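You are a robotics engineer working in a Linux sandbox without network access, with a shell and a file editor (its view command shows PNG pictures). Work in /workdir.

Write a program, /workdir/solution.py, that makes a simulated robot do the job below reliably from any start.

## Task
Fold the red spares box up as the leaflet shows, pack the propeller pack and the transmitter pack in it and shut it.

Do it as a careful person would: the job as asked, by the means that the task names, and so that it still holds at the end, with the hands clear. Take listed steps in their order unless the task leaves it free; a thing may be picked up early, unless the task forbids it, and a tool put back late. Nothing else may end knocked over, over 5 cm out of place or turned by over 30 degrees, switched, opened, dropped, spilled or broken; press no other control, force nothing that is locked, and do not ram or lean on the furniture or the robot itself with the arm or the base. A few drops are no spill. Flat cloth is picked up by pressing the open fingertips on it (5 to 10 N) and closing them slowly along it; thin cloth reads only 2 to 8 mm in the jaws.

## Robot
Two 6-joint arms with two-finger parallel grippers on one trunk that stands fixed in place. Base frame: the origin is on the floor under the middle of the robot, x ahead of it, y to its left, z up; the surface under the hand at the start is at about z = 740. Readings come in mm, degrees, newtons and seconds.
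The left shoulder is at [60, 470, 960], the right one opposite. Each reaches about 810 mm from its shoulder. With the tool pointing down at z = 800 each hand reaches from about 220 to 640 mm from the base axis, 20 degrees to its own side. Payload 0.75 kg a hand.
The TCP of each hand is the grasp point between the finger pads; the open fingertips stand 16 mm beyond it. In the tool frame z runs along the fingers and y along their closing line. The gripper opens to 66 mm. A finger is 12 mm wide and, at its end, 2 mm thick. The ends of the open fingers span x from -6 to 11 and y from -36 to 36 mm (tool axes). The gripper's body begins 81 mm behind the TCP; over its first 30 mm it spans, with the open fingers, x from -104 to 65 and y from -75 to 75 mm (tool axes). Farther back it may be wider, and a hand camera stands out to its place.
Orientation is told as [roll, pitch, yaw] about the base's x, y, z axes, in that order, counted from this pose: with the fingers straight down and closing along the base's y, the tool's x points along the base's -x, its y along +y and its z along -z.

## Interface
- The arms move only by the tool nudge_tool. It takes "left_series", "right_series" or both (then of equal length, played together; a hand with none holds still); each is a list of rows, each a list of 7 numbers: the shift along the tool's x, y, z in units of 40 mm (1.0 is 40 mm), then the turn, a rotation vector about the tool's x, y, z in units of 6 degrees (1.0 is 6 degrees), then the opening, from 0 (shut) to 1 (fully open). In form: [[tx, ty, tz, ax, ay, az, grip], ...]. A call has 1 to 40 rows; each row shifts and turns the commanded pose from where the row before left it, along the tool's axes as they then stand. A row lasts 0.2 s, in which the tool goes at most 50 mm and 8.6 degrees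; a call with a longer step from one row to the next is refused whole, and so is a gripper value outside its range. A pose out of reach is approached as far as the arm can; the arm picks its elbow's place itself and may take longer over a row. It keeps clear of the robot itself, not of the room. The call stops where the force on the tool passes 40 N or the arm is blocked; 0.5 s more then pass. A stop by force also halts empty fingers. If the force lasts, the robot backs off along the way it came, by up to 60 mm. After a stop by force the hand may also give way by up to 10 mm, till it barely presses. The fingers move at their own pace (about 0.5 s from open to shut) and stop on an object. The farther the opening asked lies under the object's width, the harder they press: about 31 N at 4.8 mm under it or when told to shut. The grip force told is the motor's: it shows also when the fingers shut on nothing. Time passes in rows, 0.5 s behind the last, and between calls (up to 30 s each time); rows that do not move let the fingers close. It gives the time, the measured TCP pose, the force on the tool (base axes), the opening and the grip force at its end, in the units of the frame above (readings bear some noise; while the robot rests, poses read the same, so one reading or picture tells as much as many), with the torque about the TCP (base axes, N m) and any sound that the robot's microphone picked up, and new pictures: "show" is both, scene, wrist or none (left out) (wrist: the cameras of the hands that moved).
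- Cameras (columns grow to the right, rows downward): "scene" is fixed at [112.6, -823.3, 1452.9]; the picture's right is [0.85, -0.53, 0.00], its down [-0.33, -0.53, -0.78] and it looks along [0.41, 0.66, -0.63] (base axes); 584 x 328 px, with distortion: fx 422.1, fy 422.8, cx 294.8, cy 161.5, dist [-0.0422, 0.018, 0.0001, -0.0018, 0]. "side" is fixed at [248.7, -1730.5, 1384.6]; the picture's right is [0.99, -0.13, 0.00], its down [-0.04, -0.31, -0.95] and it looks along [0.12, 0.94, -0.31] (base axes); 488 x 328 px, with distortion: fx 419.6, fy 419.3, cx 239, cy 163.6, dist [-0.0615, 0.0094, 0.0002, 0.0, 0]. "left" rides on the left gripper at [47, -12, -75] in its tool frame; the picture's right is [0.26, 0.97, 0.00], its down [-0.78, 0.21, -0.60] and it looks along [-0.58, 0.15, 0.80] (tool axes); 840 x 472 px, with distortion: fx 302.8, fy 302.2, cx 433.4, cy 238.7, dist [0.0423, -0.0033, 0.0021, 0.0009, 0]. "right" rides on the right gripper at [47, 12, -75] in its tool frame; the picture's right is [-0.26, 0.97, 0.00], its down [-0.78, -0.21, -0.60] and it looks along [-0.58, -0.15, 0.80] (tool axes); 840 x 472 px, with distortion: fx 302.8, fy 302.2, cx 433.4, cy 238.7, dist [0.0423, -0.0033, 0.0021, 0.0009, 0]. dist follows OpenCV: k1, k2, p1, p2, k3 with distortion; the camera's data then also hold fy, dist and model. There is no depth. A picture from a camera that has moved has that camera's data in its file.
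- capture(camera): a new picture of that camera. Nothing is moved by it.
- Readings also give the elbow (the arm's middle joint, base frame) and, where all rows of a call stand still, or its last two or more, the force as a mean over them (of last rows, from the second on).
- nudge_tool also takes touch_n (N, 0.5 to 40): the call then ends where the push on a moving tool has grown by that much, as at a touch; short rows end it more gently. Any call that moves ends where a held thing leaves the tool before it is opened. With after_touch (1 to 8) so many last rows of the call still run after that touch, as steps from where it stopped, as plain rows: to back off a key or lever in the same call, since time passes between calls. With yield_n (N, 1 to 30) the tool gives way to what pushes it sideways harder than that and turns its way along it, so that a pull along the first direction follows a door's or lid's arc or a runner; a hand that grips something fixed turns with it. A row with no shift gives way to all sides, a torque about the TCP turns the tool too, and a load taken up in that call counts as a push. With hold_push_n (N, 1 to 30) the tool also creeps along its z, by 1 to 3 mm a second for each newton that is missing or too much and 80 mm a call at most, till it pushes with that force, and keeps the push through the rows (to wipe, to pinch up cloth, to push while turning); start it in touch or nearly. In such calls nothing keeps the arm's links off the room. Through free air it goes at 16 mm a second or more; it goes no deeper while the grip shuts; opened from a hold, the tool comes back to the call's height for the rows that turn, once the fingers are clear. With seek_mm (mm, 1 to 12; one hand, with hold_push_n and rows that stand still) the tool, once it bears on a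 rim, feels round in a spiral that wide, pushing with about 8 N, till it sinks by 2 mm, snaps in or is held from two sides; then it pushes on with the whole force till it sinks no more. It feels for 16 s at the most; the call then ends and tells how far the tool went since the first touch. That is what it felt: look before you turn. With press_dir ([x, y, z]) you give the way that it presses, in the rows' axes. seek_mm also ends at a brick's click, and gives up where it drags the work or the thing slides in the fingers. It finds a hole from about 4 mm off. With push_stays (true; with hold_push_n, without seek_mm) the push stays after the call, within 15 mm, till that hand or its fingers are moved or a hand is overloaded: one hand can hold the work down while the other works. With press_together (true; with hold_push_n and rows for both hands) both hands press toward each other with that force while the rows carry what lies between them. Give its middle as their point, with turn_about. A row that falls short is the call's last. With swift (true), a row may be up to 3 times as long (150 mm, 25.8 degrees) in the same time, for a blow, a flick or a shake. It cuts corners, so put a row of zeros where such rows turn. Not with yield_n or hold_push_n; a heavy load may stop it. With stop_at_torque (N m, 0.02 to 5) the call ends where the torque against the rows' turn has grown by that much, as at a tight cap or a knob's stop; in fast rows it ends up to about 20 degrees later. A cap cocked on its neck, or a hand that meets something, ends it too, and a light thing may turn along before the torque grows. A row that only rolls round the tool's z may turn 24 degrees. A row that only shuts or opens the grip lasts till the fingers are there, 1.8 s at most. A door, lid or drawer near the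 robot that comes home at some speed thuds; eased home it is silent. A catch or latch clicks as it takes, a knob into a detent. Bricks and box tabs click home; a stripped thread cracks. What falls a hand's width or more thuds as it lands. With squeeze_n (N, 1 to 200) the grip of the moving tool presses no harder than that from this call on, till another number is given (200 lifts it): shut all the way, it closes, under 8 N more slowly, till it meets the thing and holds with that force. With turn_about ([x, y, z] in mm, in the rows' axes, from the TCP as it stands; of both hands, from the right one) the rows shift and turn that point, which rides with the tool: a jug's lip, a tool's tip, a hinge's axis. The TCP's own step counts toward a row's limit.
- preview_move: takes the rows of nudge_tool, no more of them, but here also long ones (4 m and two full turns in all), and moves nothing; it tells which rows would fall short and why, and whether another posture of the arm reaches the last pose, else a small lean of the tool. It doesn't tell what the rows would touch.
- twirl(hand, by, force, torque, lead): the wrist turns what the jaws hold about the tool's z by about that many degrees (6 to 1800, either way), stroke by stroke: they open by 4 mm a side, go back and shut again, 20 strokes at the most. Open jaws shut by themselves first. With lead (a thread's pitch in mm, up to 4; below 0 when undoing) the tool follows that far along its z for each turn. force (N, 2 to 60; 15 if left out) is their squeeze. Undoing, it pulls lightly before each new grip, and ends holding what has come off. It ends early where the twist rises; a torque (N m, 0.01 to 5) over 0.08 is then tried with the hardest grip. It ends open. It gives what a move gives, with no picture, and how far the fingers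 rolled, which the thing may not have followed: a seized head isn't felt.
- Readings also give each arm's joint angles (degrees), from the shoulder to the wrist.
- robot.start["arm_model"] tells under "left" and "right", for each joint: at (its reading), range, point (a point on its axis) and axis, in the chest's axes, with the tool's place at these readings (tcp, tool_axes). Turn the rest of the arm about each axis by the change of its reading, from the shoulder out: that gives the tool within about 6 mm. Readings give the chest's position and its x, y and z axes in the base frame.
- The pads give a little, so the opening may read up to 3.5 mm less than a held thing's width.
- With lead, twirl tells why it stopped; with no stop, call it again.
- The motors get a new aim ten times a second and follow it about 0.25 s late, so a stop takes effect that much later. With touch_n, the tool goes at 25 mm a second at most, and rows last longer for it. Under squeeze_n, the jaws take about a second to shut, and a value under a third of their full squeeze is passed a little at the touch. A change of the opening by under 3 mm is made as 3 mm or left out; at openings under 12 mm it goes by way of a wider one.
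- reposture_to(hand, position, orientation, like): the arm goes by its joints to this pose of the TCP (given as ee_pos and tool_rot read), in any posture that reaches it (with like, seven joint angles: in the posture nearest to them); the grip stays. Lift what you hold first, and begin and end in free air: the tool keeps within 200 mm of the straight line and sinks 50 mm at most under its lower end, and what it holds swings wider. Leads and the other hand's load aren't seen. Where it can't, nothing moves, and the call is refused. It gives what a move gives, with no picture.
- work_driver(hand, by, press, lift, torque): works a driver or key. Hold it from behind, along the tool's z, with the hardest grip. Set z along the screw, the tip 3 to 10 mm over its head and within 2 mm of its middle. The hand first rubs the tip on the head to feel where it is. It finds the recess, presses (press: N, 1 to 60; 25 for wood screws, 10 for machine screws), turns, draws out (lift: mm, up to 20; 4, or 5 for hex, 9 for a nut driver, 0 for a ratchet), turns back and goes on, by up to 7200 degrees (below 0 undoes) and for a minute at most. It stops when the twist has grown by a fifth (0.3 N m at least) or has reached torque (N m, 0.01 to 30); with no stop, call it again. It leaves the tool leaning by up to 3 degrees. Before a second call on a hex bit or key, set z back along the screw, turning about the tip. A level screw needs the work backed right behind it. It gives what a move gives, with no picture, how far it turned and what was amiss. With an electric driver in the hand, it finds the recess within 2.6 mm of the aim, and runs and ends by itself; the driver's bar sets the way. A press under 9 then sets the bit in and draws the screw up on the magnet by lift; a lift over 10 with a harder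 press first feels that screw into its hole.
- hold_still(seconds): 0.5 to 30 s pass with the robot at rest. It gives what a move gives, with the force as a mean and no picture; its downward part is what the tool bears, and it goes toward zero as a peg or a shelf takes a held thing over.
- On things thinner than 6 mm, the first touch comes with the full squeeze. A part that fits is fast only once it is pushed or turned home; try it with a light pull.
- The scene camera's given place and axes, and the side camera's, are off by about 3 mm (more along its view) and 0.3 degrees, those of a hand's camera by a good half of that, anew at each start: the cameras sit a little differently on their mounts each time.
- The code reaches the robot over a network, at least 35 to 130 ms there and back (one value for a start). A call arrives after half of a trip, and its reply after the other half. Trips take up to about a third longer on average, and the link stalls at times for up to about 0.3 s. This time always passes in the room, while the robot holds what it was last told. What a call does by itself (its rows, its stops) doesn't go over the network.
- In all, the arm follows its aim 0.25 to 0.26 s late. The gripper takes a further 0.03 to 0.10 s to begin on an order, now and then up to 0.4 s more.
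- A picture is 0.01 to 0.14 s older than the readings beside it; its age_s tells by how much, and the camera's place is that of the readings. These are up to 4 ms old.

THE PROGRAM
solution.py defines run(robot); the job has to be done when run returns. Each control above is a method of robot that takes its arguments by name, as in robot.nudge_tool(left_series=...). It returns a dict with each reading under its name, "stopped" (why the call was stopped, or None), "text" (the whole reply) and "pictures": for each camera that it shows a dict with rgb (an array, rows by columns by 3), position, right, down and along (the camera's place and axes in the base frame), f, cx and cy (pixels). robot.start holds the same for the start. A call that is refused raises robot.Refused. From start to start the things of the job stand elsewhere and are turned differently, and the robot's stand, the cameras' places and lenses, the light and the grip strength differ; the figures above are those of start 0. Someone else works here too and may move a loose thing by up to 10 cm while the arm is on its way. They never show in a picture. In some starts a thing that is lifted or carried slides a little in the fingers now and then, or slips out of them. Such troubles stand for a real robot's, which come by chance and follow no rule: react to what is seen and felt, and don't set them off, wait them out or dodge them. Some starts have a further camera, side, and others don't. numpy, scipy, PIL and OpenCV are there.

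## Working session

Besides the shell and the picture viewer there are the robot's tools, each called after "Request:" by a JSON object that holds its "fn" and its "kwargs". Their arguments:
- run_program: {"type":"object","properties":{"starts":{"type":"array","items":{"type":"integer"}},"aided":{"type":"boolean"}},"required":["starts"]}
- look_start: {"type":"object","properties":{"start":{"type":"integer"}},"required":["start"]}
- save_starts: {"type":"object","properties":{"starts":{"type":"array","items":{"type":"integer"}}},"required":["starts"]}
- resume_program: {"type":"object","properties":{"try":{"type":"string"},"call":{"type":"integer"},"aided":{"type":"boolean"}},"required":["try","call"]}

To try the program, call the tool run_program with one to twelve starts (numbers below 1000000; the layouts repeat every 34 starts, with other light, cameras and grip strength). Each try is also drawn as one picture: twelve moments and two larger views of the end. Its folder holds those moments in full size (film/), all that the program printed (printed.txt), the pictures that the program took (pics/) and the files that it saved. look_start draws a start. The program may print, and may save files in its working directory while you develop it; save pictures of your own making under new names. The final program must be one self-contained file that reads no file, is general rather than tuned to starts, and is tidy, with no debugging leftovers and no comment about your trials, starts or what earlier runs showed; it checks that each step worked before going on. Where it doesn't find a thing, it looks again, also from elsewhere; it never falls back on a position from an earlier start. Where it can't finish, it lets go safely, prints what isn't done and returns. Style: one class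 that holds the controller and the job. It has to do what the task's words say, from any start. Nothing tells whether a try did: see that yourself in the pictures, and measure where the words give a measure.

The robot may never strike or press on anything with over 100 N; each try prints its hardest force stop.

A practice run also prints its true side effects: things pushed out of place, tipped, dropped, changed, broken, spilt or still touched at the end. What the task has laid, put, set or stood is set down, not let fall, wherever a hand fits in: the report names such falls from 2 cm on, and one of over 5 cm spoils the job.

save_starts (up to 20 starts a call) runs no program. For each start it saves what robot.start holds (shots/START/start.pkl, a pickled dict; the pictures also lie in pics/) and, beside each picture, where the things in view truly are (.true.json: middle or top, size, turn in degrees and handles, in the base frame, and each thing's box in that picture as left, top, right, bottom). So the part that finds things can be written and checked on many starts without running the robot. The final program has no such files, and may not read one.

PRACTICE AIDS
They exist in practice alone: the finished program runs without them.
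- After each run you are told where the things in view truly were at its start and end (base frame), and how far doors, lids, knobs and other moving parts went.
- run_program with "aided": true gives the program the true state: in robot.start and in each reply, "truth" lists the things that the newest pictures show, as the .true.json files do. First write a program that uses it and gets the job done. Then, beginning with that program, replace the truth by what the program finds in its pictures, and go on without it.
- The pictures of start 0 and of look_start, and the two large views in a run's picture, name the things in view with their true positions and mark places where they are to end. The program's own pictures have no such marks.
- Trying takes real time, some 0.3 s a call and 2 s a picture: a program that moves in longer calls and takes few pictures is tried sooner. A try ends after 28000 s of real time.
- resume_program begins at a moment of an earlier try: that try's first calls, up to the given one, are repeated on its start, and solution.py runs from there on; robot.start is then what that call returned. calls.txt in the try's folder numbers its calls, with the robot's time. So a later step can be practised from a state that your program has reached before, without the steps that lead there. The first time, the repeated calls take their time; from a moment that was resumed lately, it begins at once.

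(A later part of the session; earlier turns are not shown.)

```bash
cd /workdir && cat src/a_head* src/b_arms*
```

```text
"""Folds the red spares box as its leaflet shows, packs both packs in it and shuts it.

Lengths are in mm, angles in degrees, forces in N. The box's frame has its origin under the middle of the base,
Y toward the lid and Z up. The box is worked with its lid to the right, so X points toward the robot ("near"),
the left hand works at the front wall and the right hand at the lid.
"""
from functools import partial
from itertools import product
from types import SimpleNamespace

import cv2
import numpy as np
from numpy.lib.stride_tricks import sliding_window_view
from scipy.ndimage import gaussian_filter1d, map_coordinates
from scipy.optimize import least_squares
from scipy.spatial import ConvexHull
from scipy.spatial.transform import Rotation

LEFT, RIGHT = HANDS = ('left', 'right')
SIGN = {LEFT: -1, RIGHT: 1}
TABLE = 740.0
UP = np.array([0.0, 0.0, 1.0])
STILL = np.zeros(3)
DOWN_POSE = np.diag([-1.0, 1.0, -1.0])
TIP = np.array([2.3, 0.0, 16.8])                      # middle of the fingertips, tool frame
STAND = np.array([(1, 0, 0, -190), (0, 0, 1, -835), (0, 0, -1, TABLE)])     # planes that bound the robot's stand
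OPEN = 66.0
REACH = 570.0                                         # comfortable distance from shoulder to wrist
PLAY = np.array([.13, .45, .39, .16, .22, .18])       # joint friction over stiffness, degrees
PLAY_LOADED = np.array([0, .08, 0, 0, 0, 0])          # its growth per N m of gravity load
SAG = np.array([0, .175, .085, .5, .6, .5])           # degrees per N m of gravity load
STIFF = np.array([250, 265, 230, 60, 60, 30.0])       # joint stiffness, N m per radian
CALIBRATION_POSTURES = [                              # x, y and z from the blank's middle; facing, lean and tilt
    (0, 130, 170, 90, 15, 0), (-50, 20, 190, 0, 5, -10), (0, 0, 130, 0, 42, 0), (60, 60, 150, 160, 15, 8),
    (0, 110, 130, 90, 30, 0), (0, -60, 150, -80, 35, 0), (70, 40, 130, 10, 15, 20), (-30, 80, 110, 45, 5, -8)]

CARD = 2.8                                            # thickness of the card
LOCKED_FRONT = {'front wall': 90, 'wall top': 79, 'inner wall': 100,
                'far side': 90, 'near side': 90, 'far front ear': 90, 'near front ear': 90}
SPRUNG_FRONT = {'front wall': 50, 'wall top': 50, 'inner wall': 45}
PACKS = {'propeller pack': (134, 40), 'transmitter pack': (70, 50)}
PACK_HEIGHT = 18.0
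BACKGROUND, INNER_FACE, OUTER_FACE, CUT_EDGE = range(4)
COLOURS = np.array([[90, 90], [225, 82], [150, 35], [110, 75.0]])     # their red, and mean of green and blue


class Setback(Exception):
    """A step did not go as planned."""


# ---- geometry ----

def vec(*values):
    return np.array(values, float)


def unit(v):
    return v / np.linalg.norm(v)


def cos(degrees):
    return np.cos(np.radians(degrees))


def sin(degrees):
    return np.sin(np.radians(degrees))


def wrap(degrees, period=360):
    return (degrees + period / 2) % period - period / 2


def ramp(value, start, end):
    return float(np.clip((value - start) / (end - start), 0, 1))


def turn(vector):
    """Rotation matrix of a rotation vector."""
    return cv2.Rodrigues(np.radians(np.asarray(vector, float)))[0]


def turn_of(matrix):
    return np.degrees(Rotation.from_matrix(matrix).as_rotvec())


def about(axis, degrees):
    return turn(np.eye(3)[axis] * degrees)


def placed(points, place):
    """Plane points after a turn by place[2] and a shift by place[:2]."""
    return np.asarray(points, float) @ about(2, place[2])[:2, :2].T + place[:2]


def rectangle(size):
    return np.array([(1, 1), (-1, 1), (-1, -1), (1, -1)]) * np.array(size) / 2


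def between(a, b, t):
    """The waypoint a share t of the way from a to b."""
    mixed = {key: a[key] + (b[key] - a[key]) * t for key in ('tip', 'at', 'gap', 'push')}
    return dict(mixed, R=a['R'] @ turn(turn_of(a['R'].T @ b['R']) * t))


def tool_axes(facing, lean=0.0, tilt=0.0, frame=np.eye(3)):
    """The hand's camera looks toward `facing` (from the frame's X); the fingers lean toward Y and tilt toward X."""
    return frame @ about(1, -tilt) @ about(0, lean) @ about(2, facing) @ DOWN_POSE


def finger(R, toward, gap):
    """The inner edge of the tip of the finger on the side `toward`, in the tool frame."""
    return TIP + vec(0, np.sign(R[:, 1] @ toward) * gap / 2, 0)


# ---- the arms' kinematics ----

def shoulder(hand):
    return vec(60, -470 * SIGN[hand], 960)


def forward(hand, q):
    """Tool position, tool axes, joint axes and points on them, for six joint angles."""
    s, base = SIGN[hand], shoulder(hand)
    a = about(2, s * q[0])
    b = a @ about(1, q[1])
    c = b @ about(1, q[2] - 90)
    d = c @ about(0, s * q[3])
    e = d @ about(1, q[4])
    f = e @ about(0, s * q[5])
    elbow = base + b @ [60, 0, 300]
    wrist = elbow + c @ [300, 0, 0]
    axes = np.array([s * UP, a[:, 1], a[:, 1], s * c[:, 0], d[:, 1], s * e[:, 0]])
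    return wrist + 199.8 * f[:, 0], f @ about(1, 90), axes, np.array([base, base, elbow, wrist, wrist, wrist])


def inverse(hand, p, R):
    """Joint angles (elbow up, wrist unflipped) for a tool pose; beyond reach the arm is stretched toward it."""
    s, w = SIGN[hand], p - 199.8 * R[:, 2] - shoulder(hand)
    upper, flat = np.hypot(60, 300), np.hypot(w[0], w[1])
    span = min(np.hypot(flat, w[2]), 603)
    rise = np.arctan2(w[2], flat) + np.arccos((upper ** 2 + span ** 2 - 300 ** 2) / (2 * upper * span))
    fore = np.degrees(np.arctan2(w[2] - upper * np.sin(rise), flat - upper * np.cos(rise)))
    q0 = np.degrees(np.arctan2(w[1], w[0]))
    q1 = 90 - np.degrees(rise + np.arctan2(60, 300))
    m = (about(2, q0) @ about(1, -fore)).T @ R @ about(1, -90)
    q3, q4, q5 = np.degrees([np.arctan2(m[1, 0], -m[2, 0]), np.arccos(np.clip(m[0, 0], -1, 1)),
                             np.arctan2(m[0, 1], m[0, 2])])
    return vec(s * q0, q1, 90 - q1 - fore, s * q3, q4, s * q5)


def shortfall(hand, tip, R):
    """The level shift that brings a pose of the fingertips within comfortable reach."""
    w = tip - R @ (TIP + 199.8 * UP) - shoulder(hand)
    excess = np.hypot(w[0], w[1]) - np.sqrt(REACH ** 2 - w[2] ** 2)
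    return -unit(vec(w[0], w[1], 0)) * max(excess, 0)


def hand_solids(gap):
    """Generous convex hulls of the fingers and of the gripper's body, in the tool frame."""
    sections = [(-5, 9.5, -2, 4, 19), (-25, 24, 1, 27, -33), (-30, 30, 1, 31, -50), (-30, 30, 1, 31, -70)]
    parts = [[(x, s * (gap / 2 + y), z) for x0, x1, y0, y1, z in sections for x in (x0, x1) for y in (y0, y1)]
             for s in (1, -1)]
    for x0, x1, y1, z0, z1 in (-35, 30, 80, -68, -105), (-108, 68, 32, -62, -132), (-45, 45, 45, -100, -260):
        parts.append([(x, y, z) for x in (x0, x1) for y in (-y1, y1) for z in (z0, z1)])
    return [ConvexHull(part).equations for part in parts]


# ---- the blank as a tree of hinged panels ----

def make_panels():
    """Each panel with its parent, its crease (a point and the direction away from it) and its flat outline."""
    def mirrored(*half):
        return [*half, *[(-x, y) for x, y in half[::-1]]]

    plan = {'base': (None, (0, 0), (0, 0), mirrored((86.5, -81.5), (86.5, 81.5))),
            'front wall': ('base', (0, -81.5), (0, -1), mirrored((87.5, -132.5), (87.5, -81.5))),
            'wall top': ('front wall', (0, -132.5), (0, -1), mirrored((83, -139.4), (83, -132.5))),
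            'inner wall': ('wall top', (0, -139.4), (0, -1), mirrored((80.5, -187.5), (83, -139.4))),
            'back wall': ('base', (0, 81.5), (0, 1), mirrored((87.5, 81.5), (87.5, 132.5))),
            'lid': ('back wall', (0, 132.5), (0, 1), mirrored((82, 132.5), (82, 285.6))),
            'flap': ('lid', (0, 285.6), (0, 1), mirrored((78, 285.6), (65, 329.5)))}
    ear = np.array([(89, 78.2), (136, 78.2), (136, 118), (126, 137.3), (89, 137.3)])
    wing = np.array([(82, 139), (96, 146), (107, 156), (125.5, 184), (125.5, 263), (82, 279)])
    for where, s in ('near', 1), ('far', -1):
        side = where + ' side'
        plan[side] = 'base', (86.5 * s, 0), (s, 0), rectangle((51.2, 156.4)) + (112.1 * s, 0)
        plan[where + ' front ear'] = side, (0, -78.2), (0, -1), ear * (s, -1)
        plan[where + ' back ear'] = side, (0, 78.2), (0, 1), ear * (s, 1)
        plan[where + ' wing'] = 'lid', (82 * s, 0), (s, 0), wing * (s, 1)
        plan[where + ' tab'] = 'inner wall', (0, 0), (0, 0), rectangle((31, 2.8)) + (48 * s, -188.9)
    panels = {name: SimpleNamespace(parent=parent, hinge=vec(*hinge, CARD / 2), out=vec(*out, 0),
                                    outline=np.array(outline, float)) for name, (parent, hinge, out, outline) in plan.items()}
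    for name, panel in panels.items():
        panel.planes, panel.shades = [(0, 0, 1, -CARD), (0, 0, -1, 0)], [INNER_FACE, OUTER_FACE]
        panel.points, panel.tangents = [], []
        for a, b in zip(panel.outline, np.roll(panel.outline, -1, axis=0)):
            along, length = unit(b - a), np.linalg.norm(b - a)
            normal = vec(along[1], -along[0])
            normal *= np.sign(normal @ (a - panel.outline.mean(axis=0)))
            creases = [p for p in panels.values() if (p is panel or p.parent == name) and p.out.any()
                       and np.abs((np.array([a, b]) - p.hinge[:2]) @ p.out[:2]).max() < .1]
            panel.planes.append((*normal, 0, -normal @ a))
            panel.shades.append(OUTER_FACE if creases else CUT_EDGE)
            if all(p is panel for p in creases):
                count = max(int(length / 6), 1)
                panel.points += [(*(a + (b - a) * (k + .5) / count), CARD / 2) for k in range(count)]
                panel.tangents += [(*along, 0)] * count
        panel.planes, panel.shades = np.array(panel.planes), np.array(panel.shades)
        panel.points, panel.tangents = np.reshape(panel.points, (-1, 3)), np.reshape(panel.tangents, (-1, 3))
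    return panels


PANELS = make_panels()
CREASES = [name for name, panel in PANELS.items() if panel.out.any()]
OWNERS = np.array([name for name, panel in PANELS.items() for _ in panel.points])


def panel_frames(place, angles):
    """Rotation and shift that take each panel from the flat plan to where it is."""
    frames = {None: (about(2, place[2]), vec(place[0], place[1], TABLE))}
    for name, panel in PANELS.items():
        R, t = frames[panel.parent]
        Q = turn(vec(panel.out[1], -panel.out[0], 0) * angles.get(name, 0))
        frames[name] = R @ Q, t + R @ (panel.hinge - Q @ panel.hinge)
    return frames


def edge_points(frames, slid=0.0):
    """Points along all edges of the box, optionally slid along their edge."""
    return np.vstack([(p.points + slid * p.tangents) @ frames[name][0].T + frames[name][1] for name, p in PANELS.items()])


def footprint(place, angles):
    """The panels' outlines seen from straight above."""
    frames = panel_frames(place, angles)
    return [(p.outline @ frames[name][0][:, :2].T + frames[name][1])[:, :2] for name, p in PANELS.items()]


# ---- pictures ----

def pierce(planes, origin, rays):
    """How far along each ray it enters a convex solid (infinity for a miss), and through which plane."""
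    slope = rays @ planes[:, :3].T
    with np.errstate(divide='ignore', invalid='ignore'):
        depth = -(planes[:, :3] @ origin + planes[:, 3]) / slope
    entries = np.where(slope < 0, depth, -np.inf)
    entry, leaving = entries.max(axis=1), np.where(slope > 0, depth, np.inf).min(axis=1)
    return np.where((entry > 0) & (entry < leaving), entry, np.inf), entries.argmax(axis=1)


def rays_of(view, pixels):
    return np.column_stack([(pixels - view.centre) / view.focal, np.ones(len(pixels))]) @ view.R.T


def pixels_of(view, points, error=np.zeros(6)):
    """Where points show, and their depth; `error` shifts and turns the camera."""
    seen = (points - view.p - error[:3]) @ (turn(error[3:]) @ view.R)
    depth = np.maximum(seen[..., 2], 1.0)
    return seen[..., :2] / depth[..., None] * view.focal + view.centre, depth


def draw_box(view, frames, pixels):
    """The shade and the depth that the box would show at these pixels."""
    rays = rays_of(view, pixels)
    shades, nearest = np.full(len(rays), BACKGROUND), np.full(len(rays), np.inf)
    for name, panel in PANELS.items():
        R, t = frames[name]
        depth, plane = pierce(panel.planes, (view.p - t) @ R, rays @ R)
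        shades = np.where(depth < nearest, panel.shades[plane], shades)
        nearest = np.minimum(depth, nearest)
    return shades, nearest


def sample(image, pixels):
    return map_coordinates(image, [pixels[..., 1], pixels[..., 0]], order=1)


def match_edges(view, frames, reach):
    """Slides the expected look of each visible edge point across the picture, by up to `reach` pixels.

    Gives the points' numbers, the edges' normals, where each fits best and whether it fits there at all.
    """
    points = edge_points(frames)
    pixels, depth = pixels_of(view, points)
    along = pixels_of(view, edge_points(frames, 1.0))[0] - pixels
    foreshortened = np.linalg.norm(along, axis=1) * depth / view.focal[0] < .35
    ids = np.flatnonzero((depth > 40) & ~foreshortened & (sample(view.clear, pixels) > 9))
    ids = ids[draw_box(view, frames, pixels[ids])[1] > depth[ids] - 6]
    pixels, along = pixels[ids], along[ids] / np.linalg.norm(along[ids], axis=1, keepdims=True)
    normals = along[:, ::-1] * (1, -1)
    across = pixels[:, None] + np.arange(-7, 7.1, .5)[:, None] * normals[:, None]
    colours = COLOURS[draw_box(view, frames, across.reshape(-1, 2))[0]].reshape(*across.shape)
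    colours = gaussian_filter1d(colours, 2.0, axis=1, mode='nearest')
    expected = colours[..., 1] / colours[..., 0]
    telling = np.ptp(expected[:, 7:-7], axis=1) > .17
    ids, pixels, along, normals, expected = (a[telling] for a in (ids, pixels, along, normals, expected))
    across = pixels[:, None] + np.arange(-7 - reach, 7.1 + reach, .5)[:, None] * normals[:, None]
    found = np.mean([sample(view.pale, across + k * along[:, None]) for k in (-4, -2, 0, 2, 4)], axis=0)
    hidden = sliding_window_view(sample(view.clear, across), expected.shape[1], axis=1).min(axis=2) < .5
    difference = sliding_window_view(found, expected.shape[1], axis=1) - expected[:, None]
    shifts = np.arange(-reach, reach + .1, .5)
    misfit = (difference.var(axis=2) + .15 * difference.mean(axis=2) ** 2) / expected.var(axis=1)[:, None]
    misfit += .15 * (shifts / reach) ** 2 + 9 * hidden
    best, rows = misfit[:, 1:-1].argmin(axis=1) + 1, np.arange(len(ids))
    before, least, after = (misfit[rows, best + k] for k in (-1, 0, 1))
    shift = shifts[best] + np.clip(.25 * (before - after) / np.maximum(before - 2 * least + after, 1e-6), -.5, .5)
    return ids, normals, pixels + shift[:, None] * normals, least < .7


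def fit_box(views, place, angles, spread, camera_spread, reaches):
    """Adjusts the box's place, its creases and each view's camera until the box's edges lie on the pictures'.

    `spread` tells how uncertain x, y, heading and each crease are. The views' cameras are corrected in place.
    """
    first = np.concatenate([place, [angles[name] for name in CREASES], np.zeros(6 * len(views))])
    spread = np.concatenate([spread, *[np.repeat(camera_spread, 3)] * len(views)])
    state, free, own = first.copy(), np.flatnonzero(spread), 3 + len(CREASES)

    def frames_of(x):
        return panel_frames(x[:3], dict(zip(CREASES, x[3:])))

    for reach in reaches:
        matches = [match_edges(view, frames_of(state), reach) for view in views]

        def offsets(change):
            points, errors = edge_points(frames_of(state + change)), change[own:].reshape(-1, 6)
            return np.concatenate([((pixels_of(view, points[ids], error)[0] - targets) * normals).sum(axis=1)
                                   for view, error, (ids, normals, targets, _) in zip(views, errors, matches)])

        good, step = np.concatenate([match[3] for match in matches]), np.zeros(len(state))
        residual = offsets(step)
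        slopes = np.column_stack([(offsets(.01 * row) - residual) / .01 for row in np.eye(len(state))[free]])
        for scale in np.geomspace(reach / 2, max(reach / 8, .8), 8):
            weights = good / (1 + ((residual + slopes @ step[free]) / scale) ** 2) ** 2 / 4
            certainty = (slopes.T * weights) @ slopes + np.diag(spread[free] ** -2.0)
            step[free] = -np.linalg.solve(certainty, slopes.T @ (weights * residual) + (state - first)[free] / spread[free] ** 2)
        agree = good & (np.abs(offsets(step)) < 1.8)
        state += step
        for view, error in zip(views, step[own:].reshape(-1, 6)):
            view.p, view.R = view.p + error[:3], turn(error[3:]) @ view.R
    return SimpleNamespace(place=state[:3], angles=dict(zip(CREASES, state[3:])), agree=agree, certainty=certainty)


def likeliest_angle(views, place, angles, name, candidates):
    """The angle of one crease with which the box looks most like the pictures."""
    moved = [name] + [child for child, panel in PANELS.items() if panel.parent == name]
    poses = [panel_frames(place, {**angles, name: angle}) for angle in candidates]
    swept = np.vstack([edge_points(frames)[np.isin(OWNERS, moved)] for frames in poses])
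    misfit = .15 * np.abs(candidates - angles[name])
    for view in views:
        region = np.zeros(view.pale.shape, np.uint8)
        cv2.fillConvexPoly(region, cv2.convexHull(np.clip(pixels_of(view, swept)[0], -3000, 3000).astype(np.int32)), 1)
        rows, columns = np.nonzero(cv2.dilate(region, np.ones((9, 9))) & (view.clear > 1))
        pixels = np.column_stack([columns, rows])[::max(len(rows) // 5000, 1) | 1].astype(float)
        found = sample(view.pale, pixels)
        for k, frames in enumerate(poses):
            colours = COLOURS[draw_box(view, frames, pixels)[0]]
            misfit[k] += np.minimum((colours[:, 1] / colours[:, 0] - found) ** 2, .12).sum() * len(rows) / max(len(found), 1)
    return candidates[misfit.argmin()]


def from_above(views, layer, corner, cells, cell, height):
    """The mean of one layer of the views on a level grid (rows along y, columns along x), and where it was seen."""
    x, y = np.meshgrid(corner[0] + cell * np.arange(cells[0]), corner[1] + cell * np.arange(cells[1]))
    total, count = np.zeros(x.shape, np.float32), np.zeros(x.shape, np.float32)
    for view in views:
        pixels = pixels_of(view, np.dstack([x, y, np.full(x.shape, TABLE + height)]))[0]
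        pixels = np.clip(pixels, -9, 9999).astype(np.float32)
        seen = cv2.remap(view.clear, pixels, None, cv2.INTER_NEAREST) > 0
        total += seen * cv2.remap(getattr(view, layer), pixels, None, cv2.INTER_LINEAR)
        count += seen
    return total / np.maximum(count, 1), count > 0


def register(views, layer, outlines, height, centre, reach, headings, cell, margin):
    """Searches for a shape that shows in a layer while a margin round it doesn't: its score (1 at best) and place."""
    radius = int((max(np.linalg.norm(o, axis=1).max() for o in outlines) + margin) / cell) + 1
    half = np.ceil(np.broadcast_to(reach, 2) / cell).astype(int)
    corner = centre - (half + radius) * cell
    share, seen = from_above(views, layer, corner, 2 * (half + radius) + 1, cell, height)
    evidence = (2 * share - 1) * seen
    x, y = np.meshgrid(*[np.linspace(-1, 1, 2 * n + 1) for n in half])
    best = -np.inf, None
    for heading in headings:
        shape = np.zeros((2 * radius + 1,) * 2, np.uint8)
        for outline in outlines:
            cv2.fillPoly(shape, [np.round((placed(outline, vec(0, 0, heading)) / cell + radius) * 16).astype(np.int32)], 1, shift=4)
        rim = cv2.dilate(shape, np.ones((2 * int(margin / cell) + 1,) * 2)) - shape
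        scores = cv2.matchTemplate(evidence, np.float32(shape / shape.sum() - rim / rim.sum()) / 2, cv2.TM_CCORR)
        scores -= .01 * (x ** 2 + y ** 2)
        row, column = np.unravel_index(scores.argmax(), scores.shape)
        if scores[row, column] > best[0]:
            best = scores[row, column], vec(*(centre + (vec(column, row) - half) * cell), heading)
    return best


class BoxPacker:
    """Controls both arms, keeps track of the box and the packs, and does the job."""

    def __init__(self, robot):
        self.robot = robot
        self.arms = {hand: SimpleNamespace(trim=STILL, level=STILL, at=TIP) for hand in HANDS}
        self.errors = {hand: np.zeros(12) for hand in HANDS}    # joint offsets, then the camera's shift and turn
        self.place, self.angles = vec(400, -100, 180), dict.fromkeys(CREASES, 0.0)
        self.station, self.arrival = None, self.place           # where the box was last sent, and where it got to
        self.doubt = None                                       # covariance of errors and place while calibrating
        self.packs, self.obstacles, self.heard = {}, np.zeros((0, 2)), ''
        self.read(robot.start)
        for hand, arm in self.arms.items():
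            self.anchor(hand)
            arm.grip = arm.gap

    # ---- arms ----

    def call(self, control, **arguments):
        try:
            self.read(getattr(self.robot, control)(**arguments))
        except self.robot.Refused as refusal:
            raise Setback(f'{control} was refused: {refusal}')
        return self.reply

    def read(self, reply):
        self.reply = reply
        self.heard += str(reply.get('heard', ''))
        for hand, arm in self.arms.items():
            if hand + '_ee_pos' in reply:
                axes = Rotation.from_euler('xyz', reply[hand + '_tool_rot'], degrees=True).as_matrix() @ DOWN_POSE
                arm.read = np.array(reply[hand + '_ee_pos'], float), axes
                arm.q = inverse(hand, *arm.read)
                arm.gap, arm.force = reply[hand + '_finger_gap'], np.array(reply[hand + '_contact_force'], float)

    def anchor(self, hand):
        """Takes the pose as read for the commanded one, as it is at the start and after a stop."""
        arm = self.arms[hand]
        arm.command, arm.aim, arm.push, arm.way = arm.read, arm.q.copy(), STILL, np.zeros(6)

    def pose(self, hand, q=None):
        """Where the tool truly is when the joints read q (as they do now, if left out)."""
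        p, R = forward(hand, (self.arms[hand].q if q is None else q) + self.errors[hand][:6])[:2]
        return p + self.arms[hand].level, R

    def readings_for(self, hand, tip, R, at=TIP):
        """What the joints read when the tool's point `at` truly is at `tip`."""
        return inverse(hand, tip - R @ at - self.arms[hand].level, R) - self.errors[hand][:6]

    def tip(self, hand):
        p, R = self.pose(hand)
        return p + R @ self.arms[hand].at

    def goal(self, hand):
        """The waypoint that the hand was last sent to."""
        arm = self.arms[hand]
        p, R = self.pose(hand, arm.aim)
        return dict(tip=p + R @ arm.at, R=R, at=arm.at, gap=arm.grip, push=arm.push)

    def command_for(self, hand, q, way, push, at):
        """The pose to command so that the soft, sticky joints come to rest at q and exert `push`."""
        p, R, axes, points = forward(hand, q)
        torque = np.einsum('ij,ij->i', axes, np.cross(p + R @ at - points, push)) / 1000
        links = [(1, .8, (points[1] + points[2]) / 2), (2, .77, .45 * points[2] + .55 * points[3]),
                 (5, .97, points[3] + 98 * R[:, 2] - 9 * R[:, 0])]
        load = sum(np.einsum('ij,ij->i', axes, np.cross(centre - points, -9.81e-3 * mass * UP)) * (np.arange(6) <= last)
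                   for last, mass, centre in links)
        play = PLAY + PLAY_LOADED * np.abs(load)
        p, R = forward(hand, q - SAG * load + way * play + np.degrees(torque / STIFF))[:2]
        return p + self.arms[hand].trim, R

    def aim(self, hand, goal, moving=True):
        """Makes a waypoint the hand's aim and gives the pose to command for it."""
        arm = self.arms[hand]
        q = self.readings_for(hand, goal['tip'], goal['R'], goal['at'])
        weight = np.clip(np.abs(q - arm.aim) / .04, 0, 1)
        arm.way = arm.way * (1 - weight) + weight * np.sign(q - arm.aim)
        arm.aim, arm.grip, arm.push, arm.at = q, goal['gap'], goal['push'], goal['at']
        return self.command_for(hand, q, arm.way * moving, arm.push, arm.at)

    def add_rows(self, rows, commands):
        """Appends the rows that take each hand to its new commanded pose."""
        steps = {hand: (p - self.arms[hand].command[0], turn_of(self.arms[hand].command[1].T @ R))
                 for hand, (p, R) in commands.items()}
        count = 1 + int(max(max(np.linalg.norm(shift) / 48, np.linalg.norm(twist) / 8.3) for shift, twist in steps.values()))
        for hand, (shift, twist) in steps.items():
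            arm = self.arms[hand]
            for k in range(count):
                R = arm.command[1] @ turn(twist * k / count)
                rows[hand].append([*(R.T @ shift / count / 40).tolist(), *(twist / count / 6).tolist(),
                                   float(np.clip(arm.grip / OPEN, 0, 1))])
            arm.command = commands[hand]

    def play(self, rows, **options):
        for k in range(0, max(map(len, rows.values())), 40):
            stopped = self.call('nudge_tool', **{hand + '_series': rows[hand][k:k + 40] for hand in rows}, **options)['stopped']
            if stopped:
                for hand in HANDS:
                    self.anchor(hand)
                raise Setback(stopped)

    def move(self, plans, step=25.0, twist=5.0, rest=True, free=False, **options):
        """Takes each hand through its list of waypoints, by at most `step` and `twist` a row.

        A waypoint sets any of: tip (where the tool's point `at` is to be), R (tool axes), gap (opening) and
        push (the force to exert). With `free` the move ends in free air, and its error trims the sag model.
        """
        now, rows = {hand: self.goal(hand) for hand in plans}, {hand: [] for hand in plans}
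        for k in range(max(map(len, plans.values()))):
            then = {hand: {**now[hand], **(plan[k] if k < len(plan) else {})} for hand, plan in plans.items()}
            count = max(max(1, np.linalg.norm(b['tip'] - a['tip']) / step, np.linalg.norm(b['push'] - a['push']) / 4,
                            np.linalg.norm(turn_of(a['R'].T @ b['R'])) / twist) for a, b in zip(now.values(), then.values()))
            for t in np.linspace(0, 1, int(np.ceil(count)) + 1)[1:]:
                self.add_rows(rows, {hand: self.aim(hand, between(now[hand], then[hand], t)) for hand in plans})
            now = then
        for moving in (True, True, False) if rest else ():
            self.add_rows(rows, {hand: self.aim(hand, now[hand], moving) for hand in plans})
        self.play(rows, **options)
        for hand in plans if free else ():
            self.arms[hand].trim = self.arms[hand].trim + np.clip(.4 * (now[hand]['tip'] - self.tip(hand)), -1.5, 1.5)

    def go(self, hand, *waypoints, **options):
        self.move({hand: list(waypoints)}, **options)

    def travel(self, hand, tip, R, gap=OPEN, squeeze=200):
        """Moves through free air, turning the wrist the way round that its last joint allows."""
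        start, end = self.goal(hand), dict(tip=tip + shortfall(hand, tip, R), R=R, at=TIP, gap=gap, push=STILL)
        first, last = self.arms[hand].aim, self.readings_for(hand, end['tip'], R)
        self.go(hand, *[dict(between(start, end, t), R=self.pose(hand, first + (last - first) * t)[1]) for t in (1 / 3, 2 / 3)],
                end, step=40, twist=8, squeeze_n=squeeze)
        if np.abs(self.arms[hand].q - last).max() > 5:
            self.jump(hand, end['tip'], R)

    def approach(self, hand, height, tip, R, at=TIP, gap=OPEN):
        """Brings a hand to a waypoint in free air, from a height above it."""
        self.travel(hand, tip + R @ (TIP - at) + height * UP, R, gap)
        self.go(hand, dict(tip=tip, at=at), free=True)

    def jump(self, hand, tip, R):
        """Goes to a pose in free air by the joints, which also makes the commanded pose known exactly."""
        arm, q = self.arms[hand], self.readings_for(hand, tip, R)
        p, Q = self.command_for(hand, q, 0, STILL, TIP)
        self.call('reposture_to', hand=hand, position=p.tolist(), like=[*q[:2].tolist(), 0.0, *q[2:].tolist()],
                  orientation=Rotation.from_matrix(Q @ DOWN_POSE).as_euler('xyz', degrees=True).tolist())
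        arm.command, arm.aim, arm.push, arm.way, arm.at = (p, Q), q, STILL, np.zeros(6), TIP

    def set_gap(self, hand, gap, rows=4, **options):
        """Works the fingers alone."""
        self.arms[hand].grip = gap
        self.play({hand: [[0.0] * 6 + [gap / OPEN]] * rows}, **options)

    def rise(self, *hands, height=110):
        """Takes the push off and lifts the fingertips straight up to a height over the table."""
        tips = {hand: self.goal(hand)['tip'] for hand in hands}
        self.move({hand: [dict(push=STILL), dict(tip=vec(*tip[:2], max(tip[2], TABLE + height)))] for hand, tip in tips.items()})

    def stand_by(self, hand):
        """Takes a hand out of the way, to its own side."""
        self.rise(hand)
        self.travel(hand, vec(350, -SIGN[hand] * 400, TABLE + 220), tool_axes(90 * SIGN[hand], 10 * SIGN[hand]))

    # ---- the box's frame ----

    def axes(self):
        return about(2, self.place[2])

    def world(self, *point):
        return vec(*self.place[:2], TABLE) + self.axes() @ vec(*point)

    def local(self, point):
        return (point - self.world(0, 0, 0)) @ self.axes()

    def attitude(self, facing, lean=0.0, tilt=0.0):
        return tool_axes(facing, lean, tilt, self.axes())
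```

```bash
cd /workdir && cat src/c_see* src/d_carry* 
```

```text
    # ---- seeing ----

    def camera(self, view, errors):
        """Where a view's camera was, given the errors of its arm."""
        p, R = forward(view.hand, view.q + errors[:6])[:2]
        return p + R @ (view.mount[0] + errors[6:9]), R @ turn(errors[9:]) @ view.mount[1]

    def settle(self, views):
        """Puts the views' cameras where the present calibration has them."""
        for view in views:
            view.p, view.R = self.camera(view, self.errors[view.hand])

    def snapshot(self, hand):
        """A picture of a hand's camera, free of distortion, with its pose and its layers.

        Layers: pale (1 for grey, low for red), red, bright (white or blue like a pack), white, and clear
        (the distance in pixels to the nearest one that the robot hides).
        """
        picture, arm = self.call('capture', camera=hand)['pictures'][hand], self.arms[hand]
        p, R = arm.read
        view = SimpleNamespace(hand=hand, q=arm.q.copy(), focal=vec(picture['f'], picture['fy']),
                               centre=vec(picture['cx'], picture['cy']),
                               mount=((picture['position'] - p) @ R, R.T @ np.column_stack([picture[k] for k in ('right', 'down', 'along')])))
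        self.settle([view])
        height, width = picture['rgb'].shape[:2]
        lens = np.array([[view.focal[0], 0, view.centre[0]], [0, view.focal[1], view.centre[1]], [0, 0, 1]])
        maps = cv2.initUndistortRectifyMap(lens, np.asarray(picture['dist'], float), None, lens, (width, height), cv2.CV_32FC1)
        rgb = cv2.GaussianBlur(cv2.remap(np.float32(picture['rgb']), *maps, cv2.INTER_LINEAR), (0, 0), .6)

        rows, columns = np.mgrid[2:height:4, 2:width:4]
        rays, covered = rays_of(view, np.column_stack([columns.ravel(), rows.ravel()])), {}
        for other in HANDS:
            p, R = self.pose(other)
            solids = hand_solids(self.arms[other].gap)[:2 if other == hand else None]
            hit = np.any([np.isfinite(pierce(solid, (view.p - p) @ R, rays @ R)[0]) for solid in solids], axis=0)
            if other != hand:
                hit |= np.isfinite(pierce(STAND, view.p, rays)[0])
            covered[other == hand] = cv2.resize(np.uint8(hit).reshape(rows.shape), (width, height)) > 0
        framed = (np.abs(maps[0] - width / 2) < width / 2 - 3) & (np.abs(maps[1] - height / 2) < height / 2 - 3)
        framed[[0, -1]] = framed[:, [0, -1]] = False
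        least, most = rgb.min(axis=2), rgb.max(axis=2)
        grey = rgb[framed & ~covered[True] & (least > .72 * most) & (most > 45) & (most < 165)]
        table = np.median(grey, axis=0) if len(grey) > 500 else vec(95, 95, 95)
        dark = cv2.morphologyEx(np.uint8(covered[True] & (most < .72 * table.max())), cv2.MORPH_CLOSE, np.ones((31, 31)))
        shown = framed & ~covered[False] & (cv2.dilate(dark, np.ones((7, 7))) == 0)
        view.clear = cv2.distanceTransform(np.uint8(shown), cv2.DIST_L2, 3)

        red, green, blue = np.moveaxis(rgb / np.float32(table), 2, 0)
        view.pale = np.minimum((green + blue + .06) / (2 * red + .06), 1)
        view.red = np.float32((view.pale < .68) & (red > .7))
        view.white = np.float32((np.minimum(red, blue) > 1.7) & (view.pale > .82))
        view.bright = np.zeros_like(view.white)
        patches = np.uint8((view.white > 0) | (blue > 1.35) & (blue > 1.3 * red))
        cv2.drawContours(view.bright, cv2.findContours(patches, cv2.RETR_EXTERNAL, cv2.CHAIN_APPROX_SIMPLE)[0], -1, 1, cv2.FILLED)
        return view

    def view_from(self, hand, tip, R):
        self.travel(hand, tip, R)
        return self.snapshot(hand)

    def overview(self, hands, across):
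        """Pictures of the work area from high above; `across` shifts the viewpoints."""
        return [self.view_from(hand, vec(370 + 1.5 * tilt, across + (190 if hand == LEFT else -290), TABLE + 320), tool_axes(0, 0, tilt))
                for hand in hands for tilt in (-22, -2, 18)]

    def spot_box(self, views, angles, centre, reach, turns):
        """The score and the rough place of the box with these creases, from where the views show red."""
        return register(views, 'red', footprint(STILL, angles), CARD, centre[:2], reach, self.place[2] + turns, 5, 25)

    def find_box(self, widest_turn):
        """Looks for the box all over the table, and gives the pictures."""
        self.go_home()
        for across in 0, -110, 110:
            views = self.overview(HANDS, across)
            score, place = self.spot_box(views, self.angles, vec(400, -100), (250, 550), np.arange(-widest_turn, widest_turn, 4))
            if score > .3:
                self.place = place
                return views
        raise Setback('the box is nowhere to be seen')

    def learn(self, view):
        """Learns the joint offsets, the camera's seat and the place of the flat blank from one picture of it.

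        Gives None if the picture tells too little, else whether it agrees with the earlier ones.
        """
        place = self.spot_box([view], self.angles, self.place, 130, np.arange(-21, 22, 3))[1]
        fit = fit_box([view], place, self.angles, np.zeros(3 + len(CREASES)), (40, 5), (28, 20, 12, 6, 4, 4))
        scatter = np.linalg.inv(fit.certainty) + np.diag(np.square([.5] * 3 + [.12] * 3))
        if fit.agree.sum() < 70 or fit.agree.mean() < .75 or scatter.diagonal()[3:].max() > 9:
            return None
        weigh, trust = (np.linalg.cholesky(np.linalg.inv(covariance)).T for covariance in (scatter, self.doubt))
        known = np.concatenate([self.errors[LEFT], self.errors[RIGHT], self.place])

        def misfit(x):
            p, R = self.camera(view, x[:12] if view.hand == LEFT else x[12:24])
            Q = about(2, place[2] - x[26])
            error = np.r_[Q @ (p - vec(*x[24:26], 0)) + vec(*place[:2], 0) - view.p, turn_of(Q @ R @ view.R.T)]
            return np.r_[weigh @ error, trust @ (x - known)]

        solution = least_squares(misfit, known)
        if solution.cost > 25:
            return False
        self.errors, self.place = {LEFT: solution.x[:12], RIGHT: solution.x[12:24]}, solution.x[24:]
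        self.doubt = np.linalg.inv(solution.jac.T @ solution.jac)
        return True

    def calibrate(self, count):
        """Looks at the flat blank in some postures of the work, since the arms' readings are some degrees off.

        A closing picture from the first arm shows that the blank has not been moved meanwhile.
        """
        before, self.doubt = self.errors, np.diag(np.square(([2.5] * 6 + [1.5] * 3 + [.2] * 3) * 2 + [100] * 3))
        for hand, other, wanted in (LEFT, RIGHT, count), (RIGHT, LEFT, count), (LEFT, RIGHT, 1):
            self.stand_by(other)
            s, verdicts = SIGN[hand], []
            for lift, (x, y, z, facing, lean, tilt) in product((0, 70), CALIBRATION_POSTURES):
                middle = self.world(0, 70, 0)
                tip = vec(max(middle[0] + x, 310), middle[1] - s * y, TABLE + z + lift)
                verdict = self.learn(self.view_from(hand, tip, tool_axes(s * facing, s * lean, tilt)))
                verdicts += [] if verdict is None else [verdict]
                if sum(verdicts) == wanted or verdicts[-2:] == [False, False]:
                    break
            if sum(verdicts) < min(wanted, 3) or verdicts[-2:] == [False, False]:
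                self.errors = before
                raise Setback(f'the {hand} camera does not show the blank as expected')

    def survey(self):
        """Finds the blank, the packs and the leaflet, and calibrates both arms."""
        views = self.find_box(180)
        self.calibrate(3)
        self.settle(views)
        for name in PACKS:
            self.spot_pack(name, views)
        self.map_obstacles(views)

    def map_obstacles(self, views):
        """Notes what is white on the far part of the table, packs aside: the foot of the leaflet's stand."""
        corner, cell = vec(470, -700), 4
        white = from_above(views, 'white', corner, (90, 260), cell, 0)[0] > .45
        rows, columns = np.nonzero(cv2.morphologyEx(np.uint8(white), cv2.MORPH_OPEN, np.ones((2, 2))))
        self.obstacles = corner + cell * np.column_stack([columns, rows])
        for name, place in self.packs.items():
            offsets = np.abs(placed(self.obstacles - place[:2], vec(0, 0, -place[2])))
            self.obstacles = self.obstacles[(offsets > np.array(PACKS[name]) / 2 + 25).any(axis=1)]

    def room(self, y, width):
        """Up to which x the table is free, within `width` of y."""
        return self.obstacles[np.abs(self.obstacles[:, 1] - y) < width, 0].min(initial=750)

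    def spot_pack(self, name, views, near=None, floor=0.0):
        """Finds a pack that lies flat on a floor, anywhere or near a point; False if the views don't show it."""
        shape, top = [rectangle(PACKS[name])], floor + PACK_HEIGHT
        centre, reach = (vec(450, 0), (300, 450)) if near is None else (near, 130)
        score, place = register(views, 'bright', shape, top, centre, reach, np.arange(0, 180, 6), 3, 9)
        score, place = register(views, 'bright', shape, top, place[:2], 8, place[2] + np.arange(-6, 7), 1, 7)
        if score > .68:
            self.packs[name] = place
        return score > .68

    def refine(self, views, place, angles, unsure):
        """Fits the box to pictures from a guess of its place and creases, trying out the `unsure` creases' ranges."""
        self.settle(views)
        give = [6 if name in unsure else 1.2 for name in CREASES]
        fit = fit_box(views, place, angles, [12, 12, 4] + give, (.3, .05), (28, 16, 8))
        for _ in range(2):
            before = {**self.angles, **{name: fit.angles[name] for name in unsure}}
            angles = dict(before)
            for name, (low, high) in unsure.items():
                angles[name] = likeliest_angle(views, fit.place, angles, name, np.arange(low, high + 1, 3.0))
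            fit = fit_box(views, fit.place, angles, [6, 6, 2] + give, (.8, .08), (8, 4, 4))
            if all(abs(angles[name] - before[name]) < 8 for name in unsure):
                break
        fit.merit = fit.agree.sum() / max(len(fit.agree), 60)
        return fit

    def guesses(self, views, unsure):
        """Places and creases that the box may have, the likeliest first."""
        others = [{name: low + share * (high - low) for name, (low, high) in unsure.items()} for share in (.5, .05, .85)]
        for change in [{}] + others * bool(unsure):
            angles = {**self.angles, **change}
            yield self.place, angles
            self.settle(views)
            yield self.spot_box(views, angles, self.place, 130, np.arange(-48, 49, 3))[1], angles

    def track(self, views, unsure):
        """Updates the box's place from pictures, and the creases in `unsure` within their ranges; False if none fits."""
        fits = []
        for place, angles in self.guesses(views, unsure):
            fits.append(self.refine(views, place, angles, unsure))
            if fits[-1].merit > .8:
                break
        best = max(fits, key=lambda fit: fit.merit)
        if best.merit < .68:
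            return False
        self.place = best.place
        self.angles.update({name: float(np.clip(best.angles[name], *unsure[name])) for name in unsure})
        return True

    def look(self, hand, unsure, *viewpoints):
        """Tracks the box with the fingers pointing at (X, Y) as (facing, lean, tilt), from farther off if need be."""
        for distance in 190, 270:
            views, frame = [], about(2, 180)
            for x, y, *attitude in viewpoints:
                R, target = tool_axes(*attitude, frame=frame), vec(*self.place[:2], TABLE) + frame @ vec(x, y, 0)
                views.append(self.view_from(hand, target - distance * R[:, 2], R))
            if self.track(views, unsure):
                return
        self.rise(*HANDS, height=200)
        self.find_box(88)
        raise Setback('the box is not where or as it should be')

    # ---- moving the box ----

    def press(self, hand, point, R, force, gap):
        """Sets the fingertips on the card at a point and presses it onto the table."""
        self.approach(hand, 80, point + 12 * UP, R, TIP + vec(5, 0, 0), gap)
        self.go(hand, dict(tip=point + 2 * UP), dict(push=-force * UP), step=5)

    def hold(self, hand, y, lean=35, force=19, gap=50):
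        """Holds the box down on its middle line."""
        self.press(hand, self.world(0, y, 0), self.attitude(-90 * SIGN[hand], -lean * SIGN[hand]), force, gap)

    def withdraw(self, hand, y=200):
        """Lifts a hand off the box and takes it back toward its own end."""
        s = SIGN[hand]
        self.rise(hand)
        self.travel(hand, vec(self.place[0], self.place[1] - s * y, TABLE + 140), tool_axes(90 * s, 20 * s))

    def furthest(self, y, heading):
        """The largest x at which the box, so placed, stays clear of the leaflet's stand."""
        return min(self.room(b, 60) - a for a, b in np.vstack(footprint(vec(0, y, heading), self.angles))) - 15

    def slide(self, target):
        """Slides the box with the right hand."""
        shift = vec(*(target - self.place[:2]), 0)
        shift *= 1 + min(.08, 5 / np.linalg.norm(shift))
        self.press(RIGHT, self.world(0, 35, 0), tool_axes(90, 20), 10, OPEN)
        self.go(RIGHT, dict(push=4 * unit(shift) - 10 * UP), dict(tip=self.goal(RIGHT)['tip'] + shift), dict(push=-10 * UP), step=10)
        self.place = vec(*target, self.place[2])
        self.rise(RIGHT)

    def swing(self, angle):
        """Turns the box with a fingertip of each hand, drawing it back where it would meet the leaflet."""
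        path = [self.place]
        for heading in self.place[2] + np.linspace(0, angle, 9)[1:]:
            path.append(vec(min(path[-1][0], self.furthest(self.place[1], heading + angle / 8)), self.place[1], heading))
        frames, tracks = panel_frames(self.place, self.angles), {}
        for name in 'base', 'inner wall', 'lid', *[name for name in PANELS if 'ear' in name]:
            middle = PANELS[name].outline.mean(axis=0)
            if frames[name][0][2, 2] > cos(6):
                tracks[name] = np.array([vec(*placed(middle, place), TABLE) for place in path])
        self.withdraw(RIGHT, 260)
        plans = {}
        for hand in HANDS:
            s = SIGN[hand]
            track = min(tracks.values(), key=lambda track: (s * track[:, 1]).max() + 2 * max(280 - track[:, 0].min(), 0))
            leans = [tool_axes(90 * s, lean * s) for lean in (15, 28, 40)]
            self.press(hand, track[0], min(leans, key=lambda R: sum(np.linalg.norm(shortfall(hand, p, R)) for p in track)), 10, 0)
            plans[hand] = [dict(tip=b + 2 * UP, push=3 * unit(b - a + 1e-6) - 10 * UP) for a, b in zip(track, track[1:])]
            plans[hand].append(dict(push=-10 * UP))
        self.move(plans, step=8)
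        self.place = path[-1]
        self.rise(*HANDS)
        self.withdraw(LEFT, 310)

    def carry(self, x, y):
        """Brings the box to a place, with its lid to the right."""
        self.rise(*HANDS)
        self.travel(LEFT, vec(370, max(y, self.place[1]) + 270, TABLE + 150), tool_axes(-90, -15))
        for _ in range(12):
            self.look(RIGHT, {}, (0, 95, -90, -12, 0))
            angle = (405 - self.place[2]) % 360 - 225
            straight = abs(angle) < 5
            target = vec(min(x if straight else self.place[0], self.furthest(y, self.place[2])), y)
            if (np.abs(target - self.place[:2]) > ((8, 12) if straight else 50)).any():
                self.slide(target)
            elif not straight:
                self.swing(np.clip(angle, -45, 45))
            else:
                self.station, self.arrival = (x, y), self.place
                return
        raise Setback('the box does not follow the hands')

    def bring(self, x, y):
        """Carries the box to a step's place, unless an earlier go at the step has done so."""
        if self.station != (x, y):
            self.carry(x, y)

    def review(self, hand, unsure, *viewpoints):
        """Looks at the creases being worked, and brings the box back if it has left the place it was carried to."""
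        self.look(hand, unsure, *viewpoints)
        if (np.abs(self.place - self.arrival) > (25, 20, 8)).any():
            self.carry(*self.station)
            self.withdraw(RIGHT, 260)
            self.look(hand, unsure, *viewpoints)

    def working_x(self, side, y):
        """Where the box leaves the hand room at its near or far edge, between the trunk and the leaflet."""
        foot = self.room(y, 200)
        return min(385, foot - 170) if side == 'far' else float(np.clip(foot - 165, 396, 440))
```

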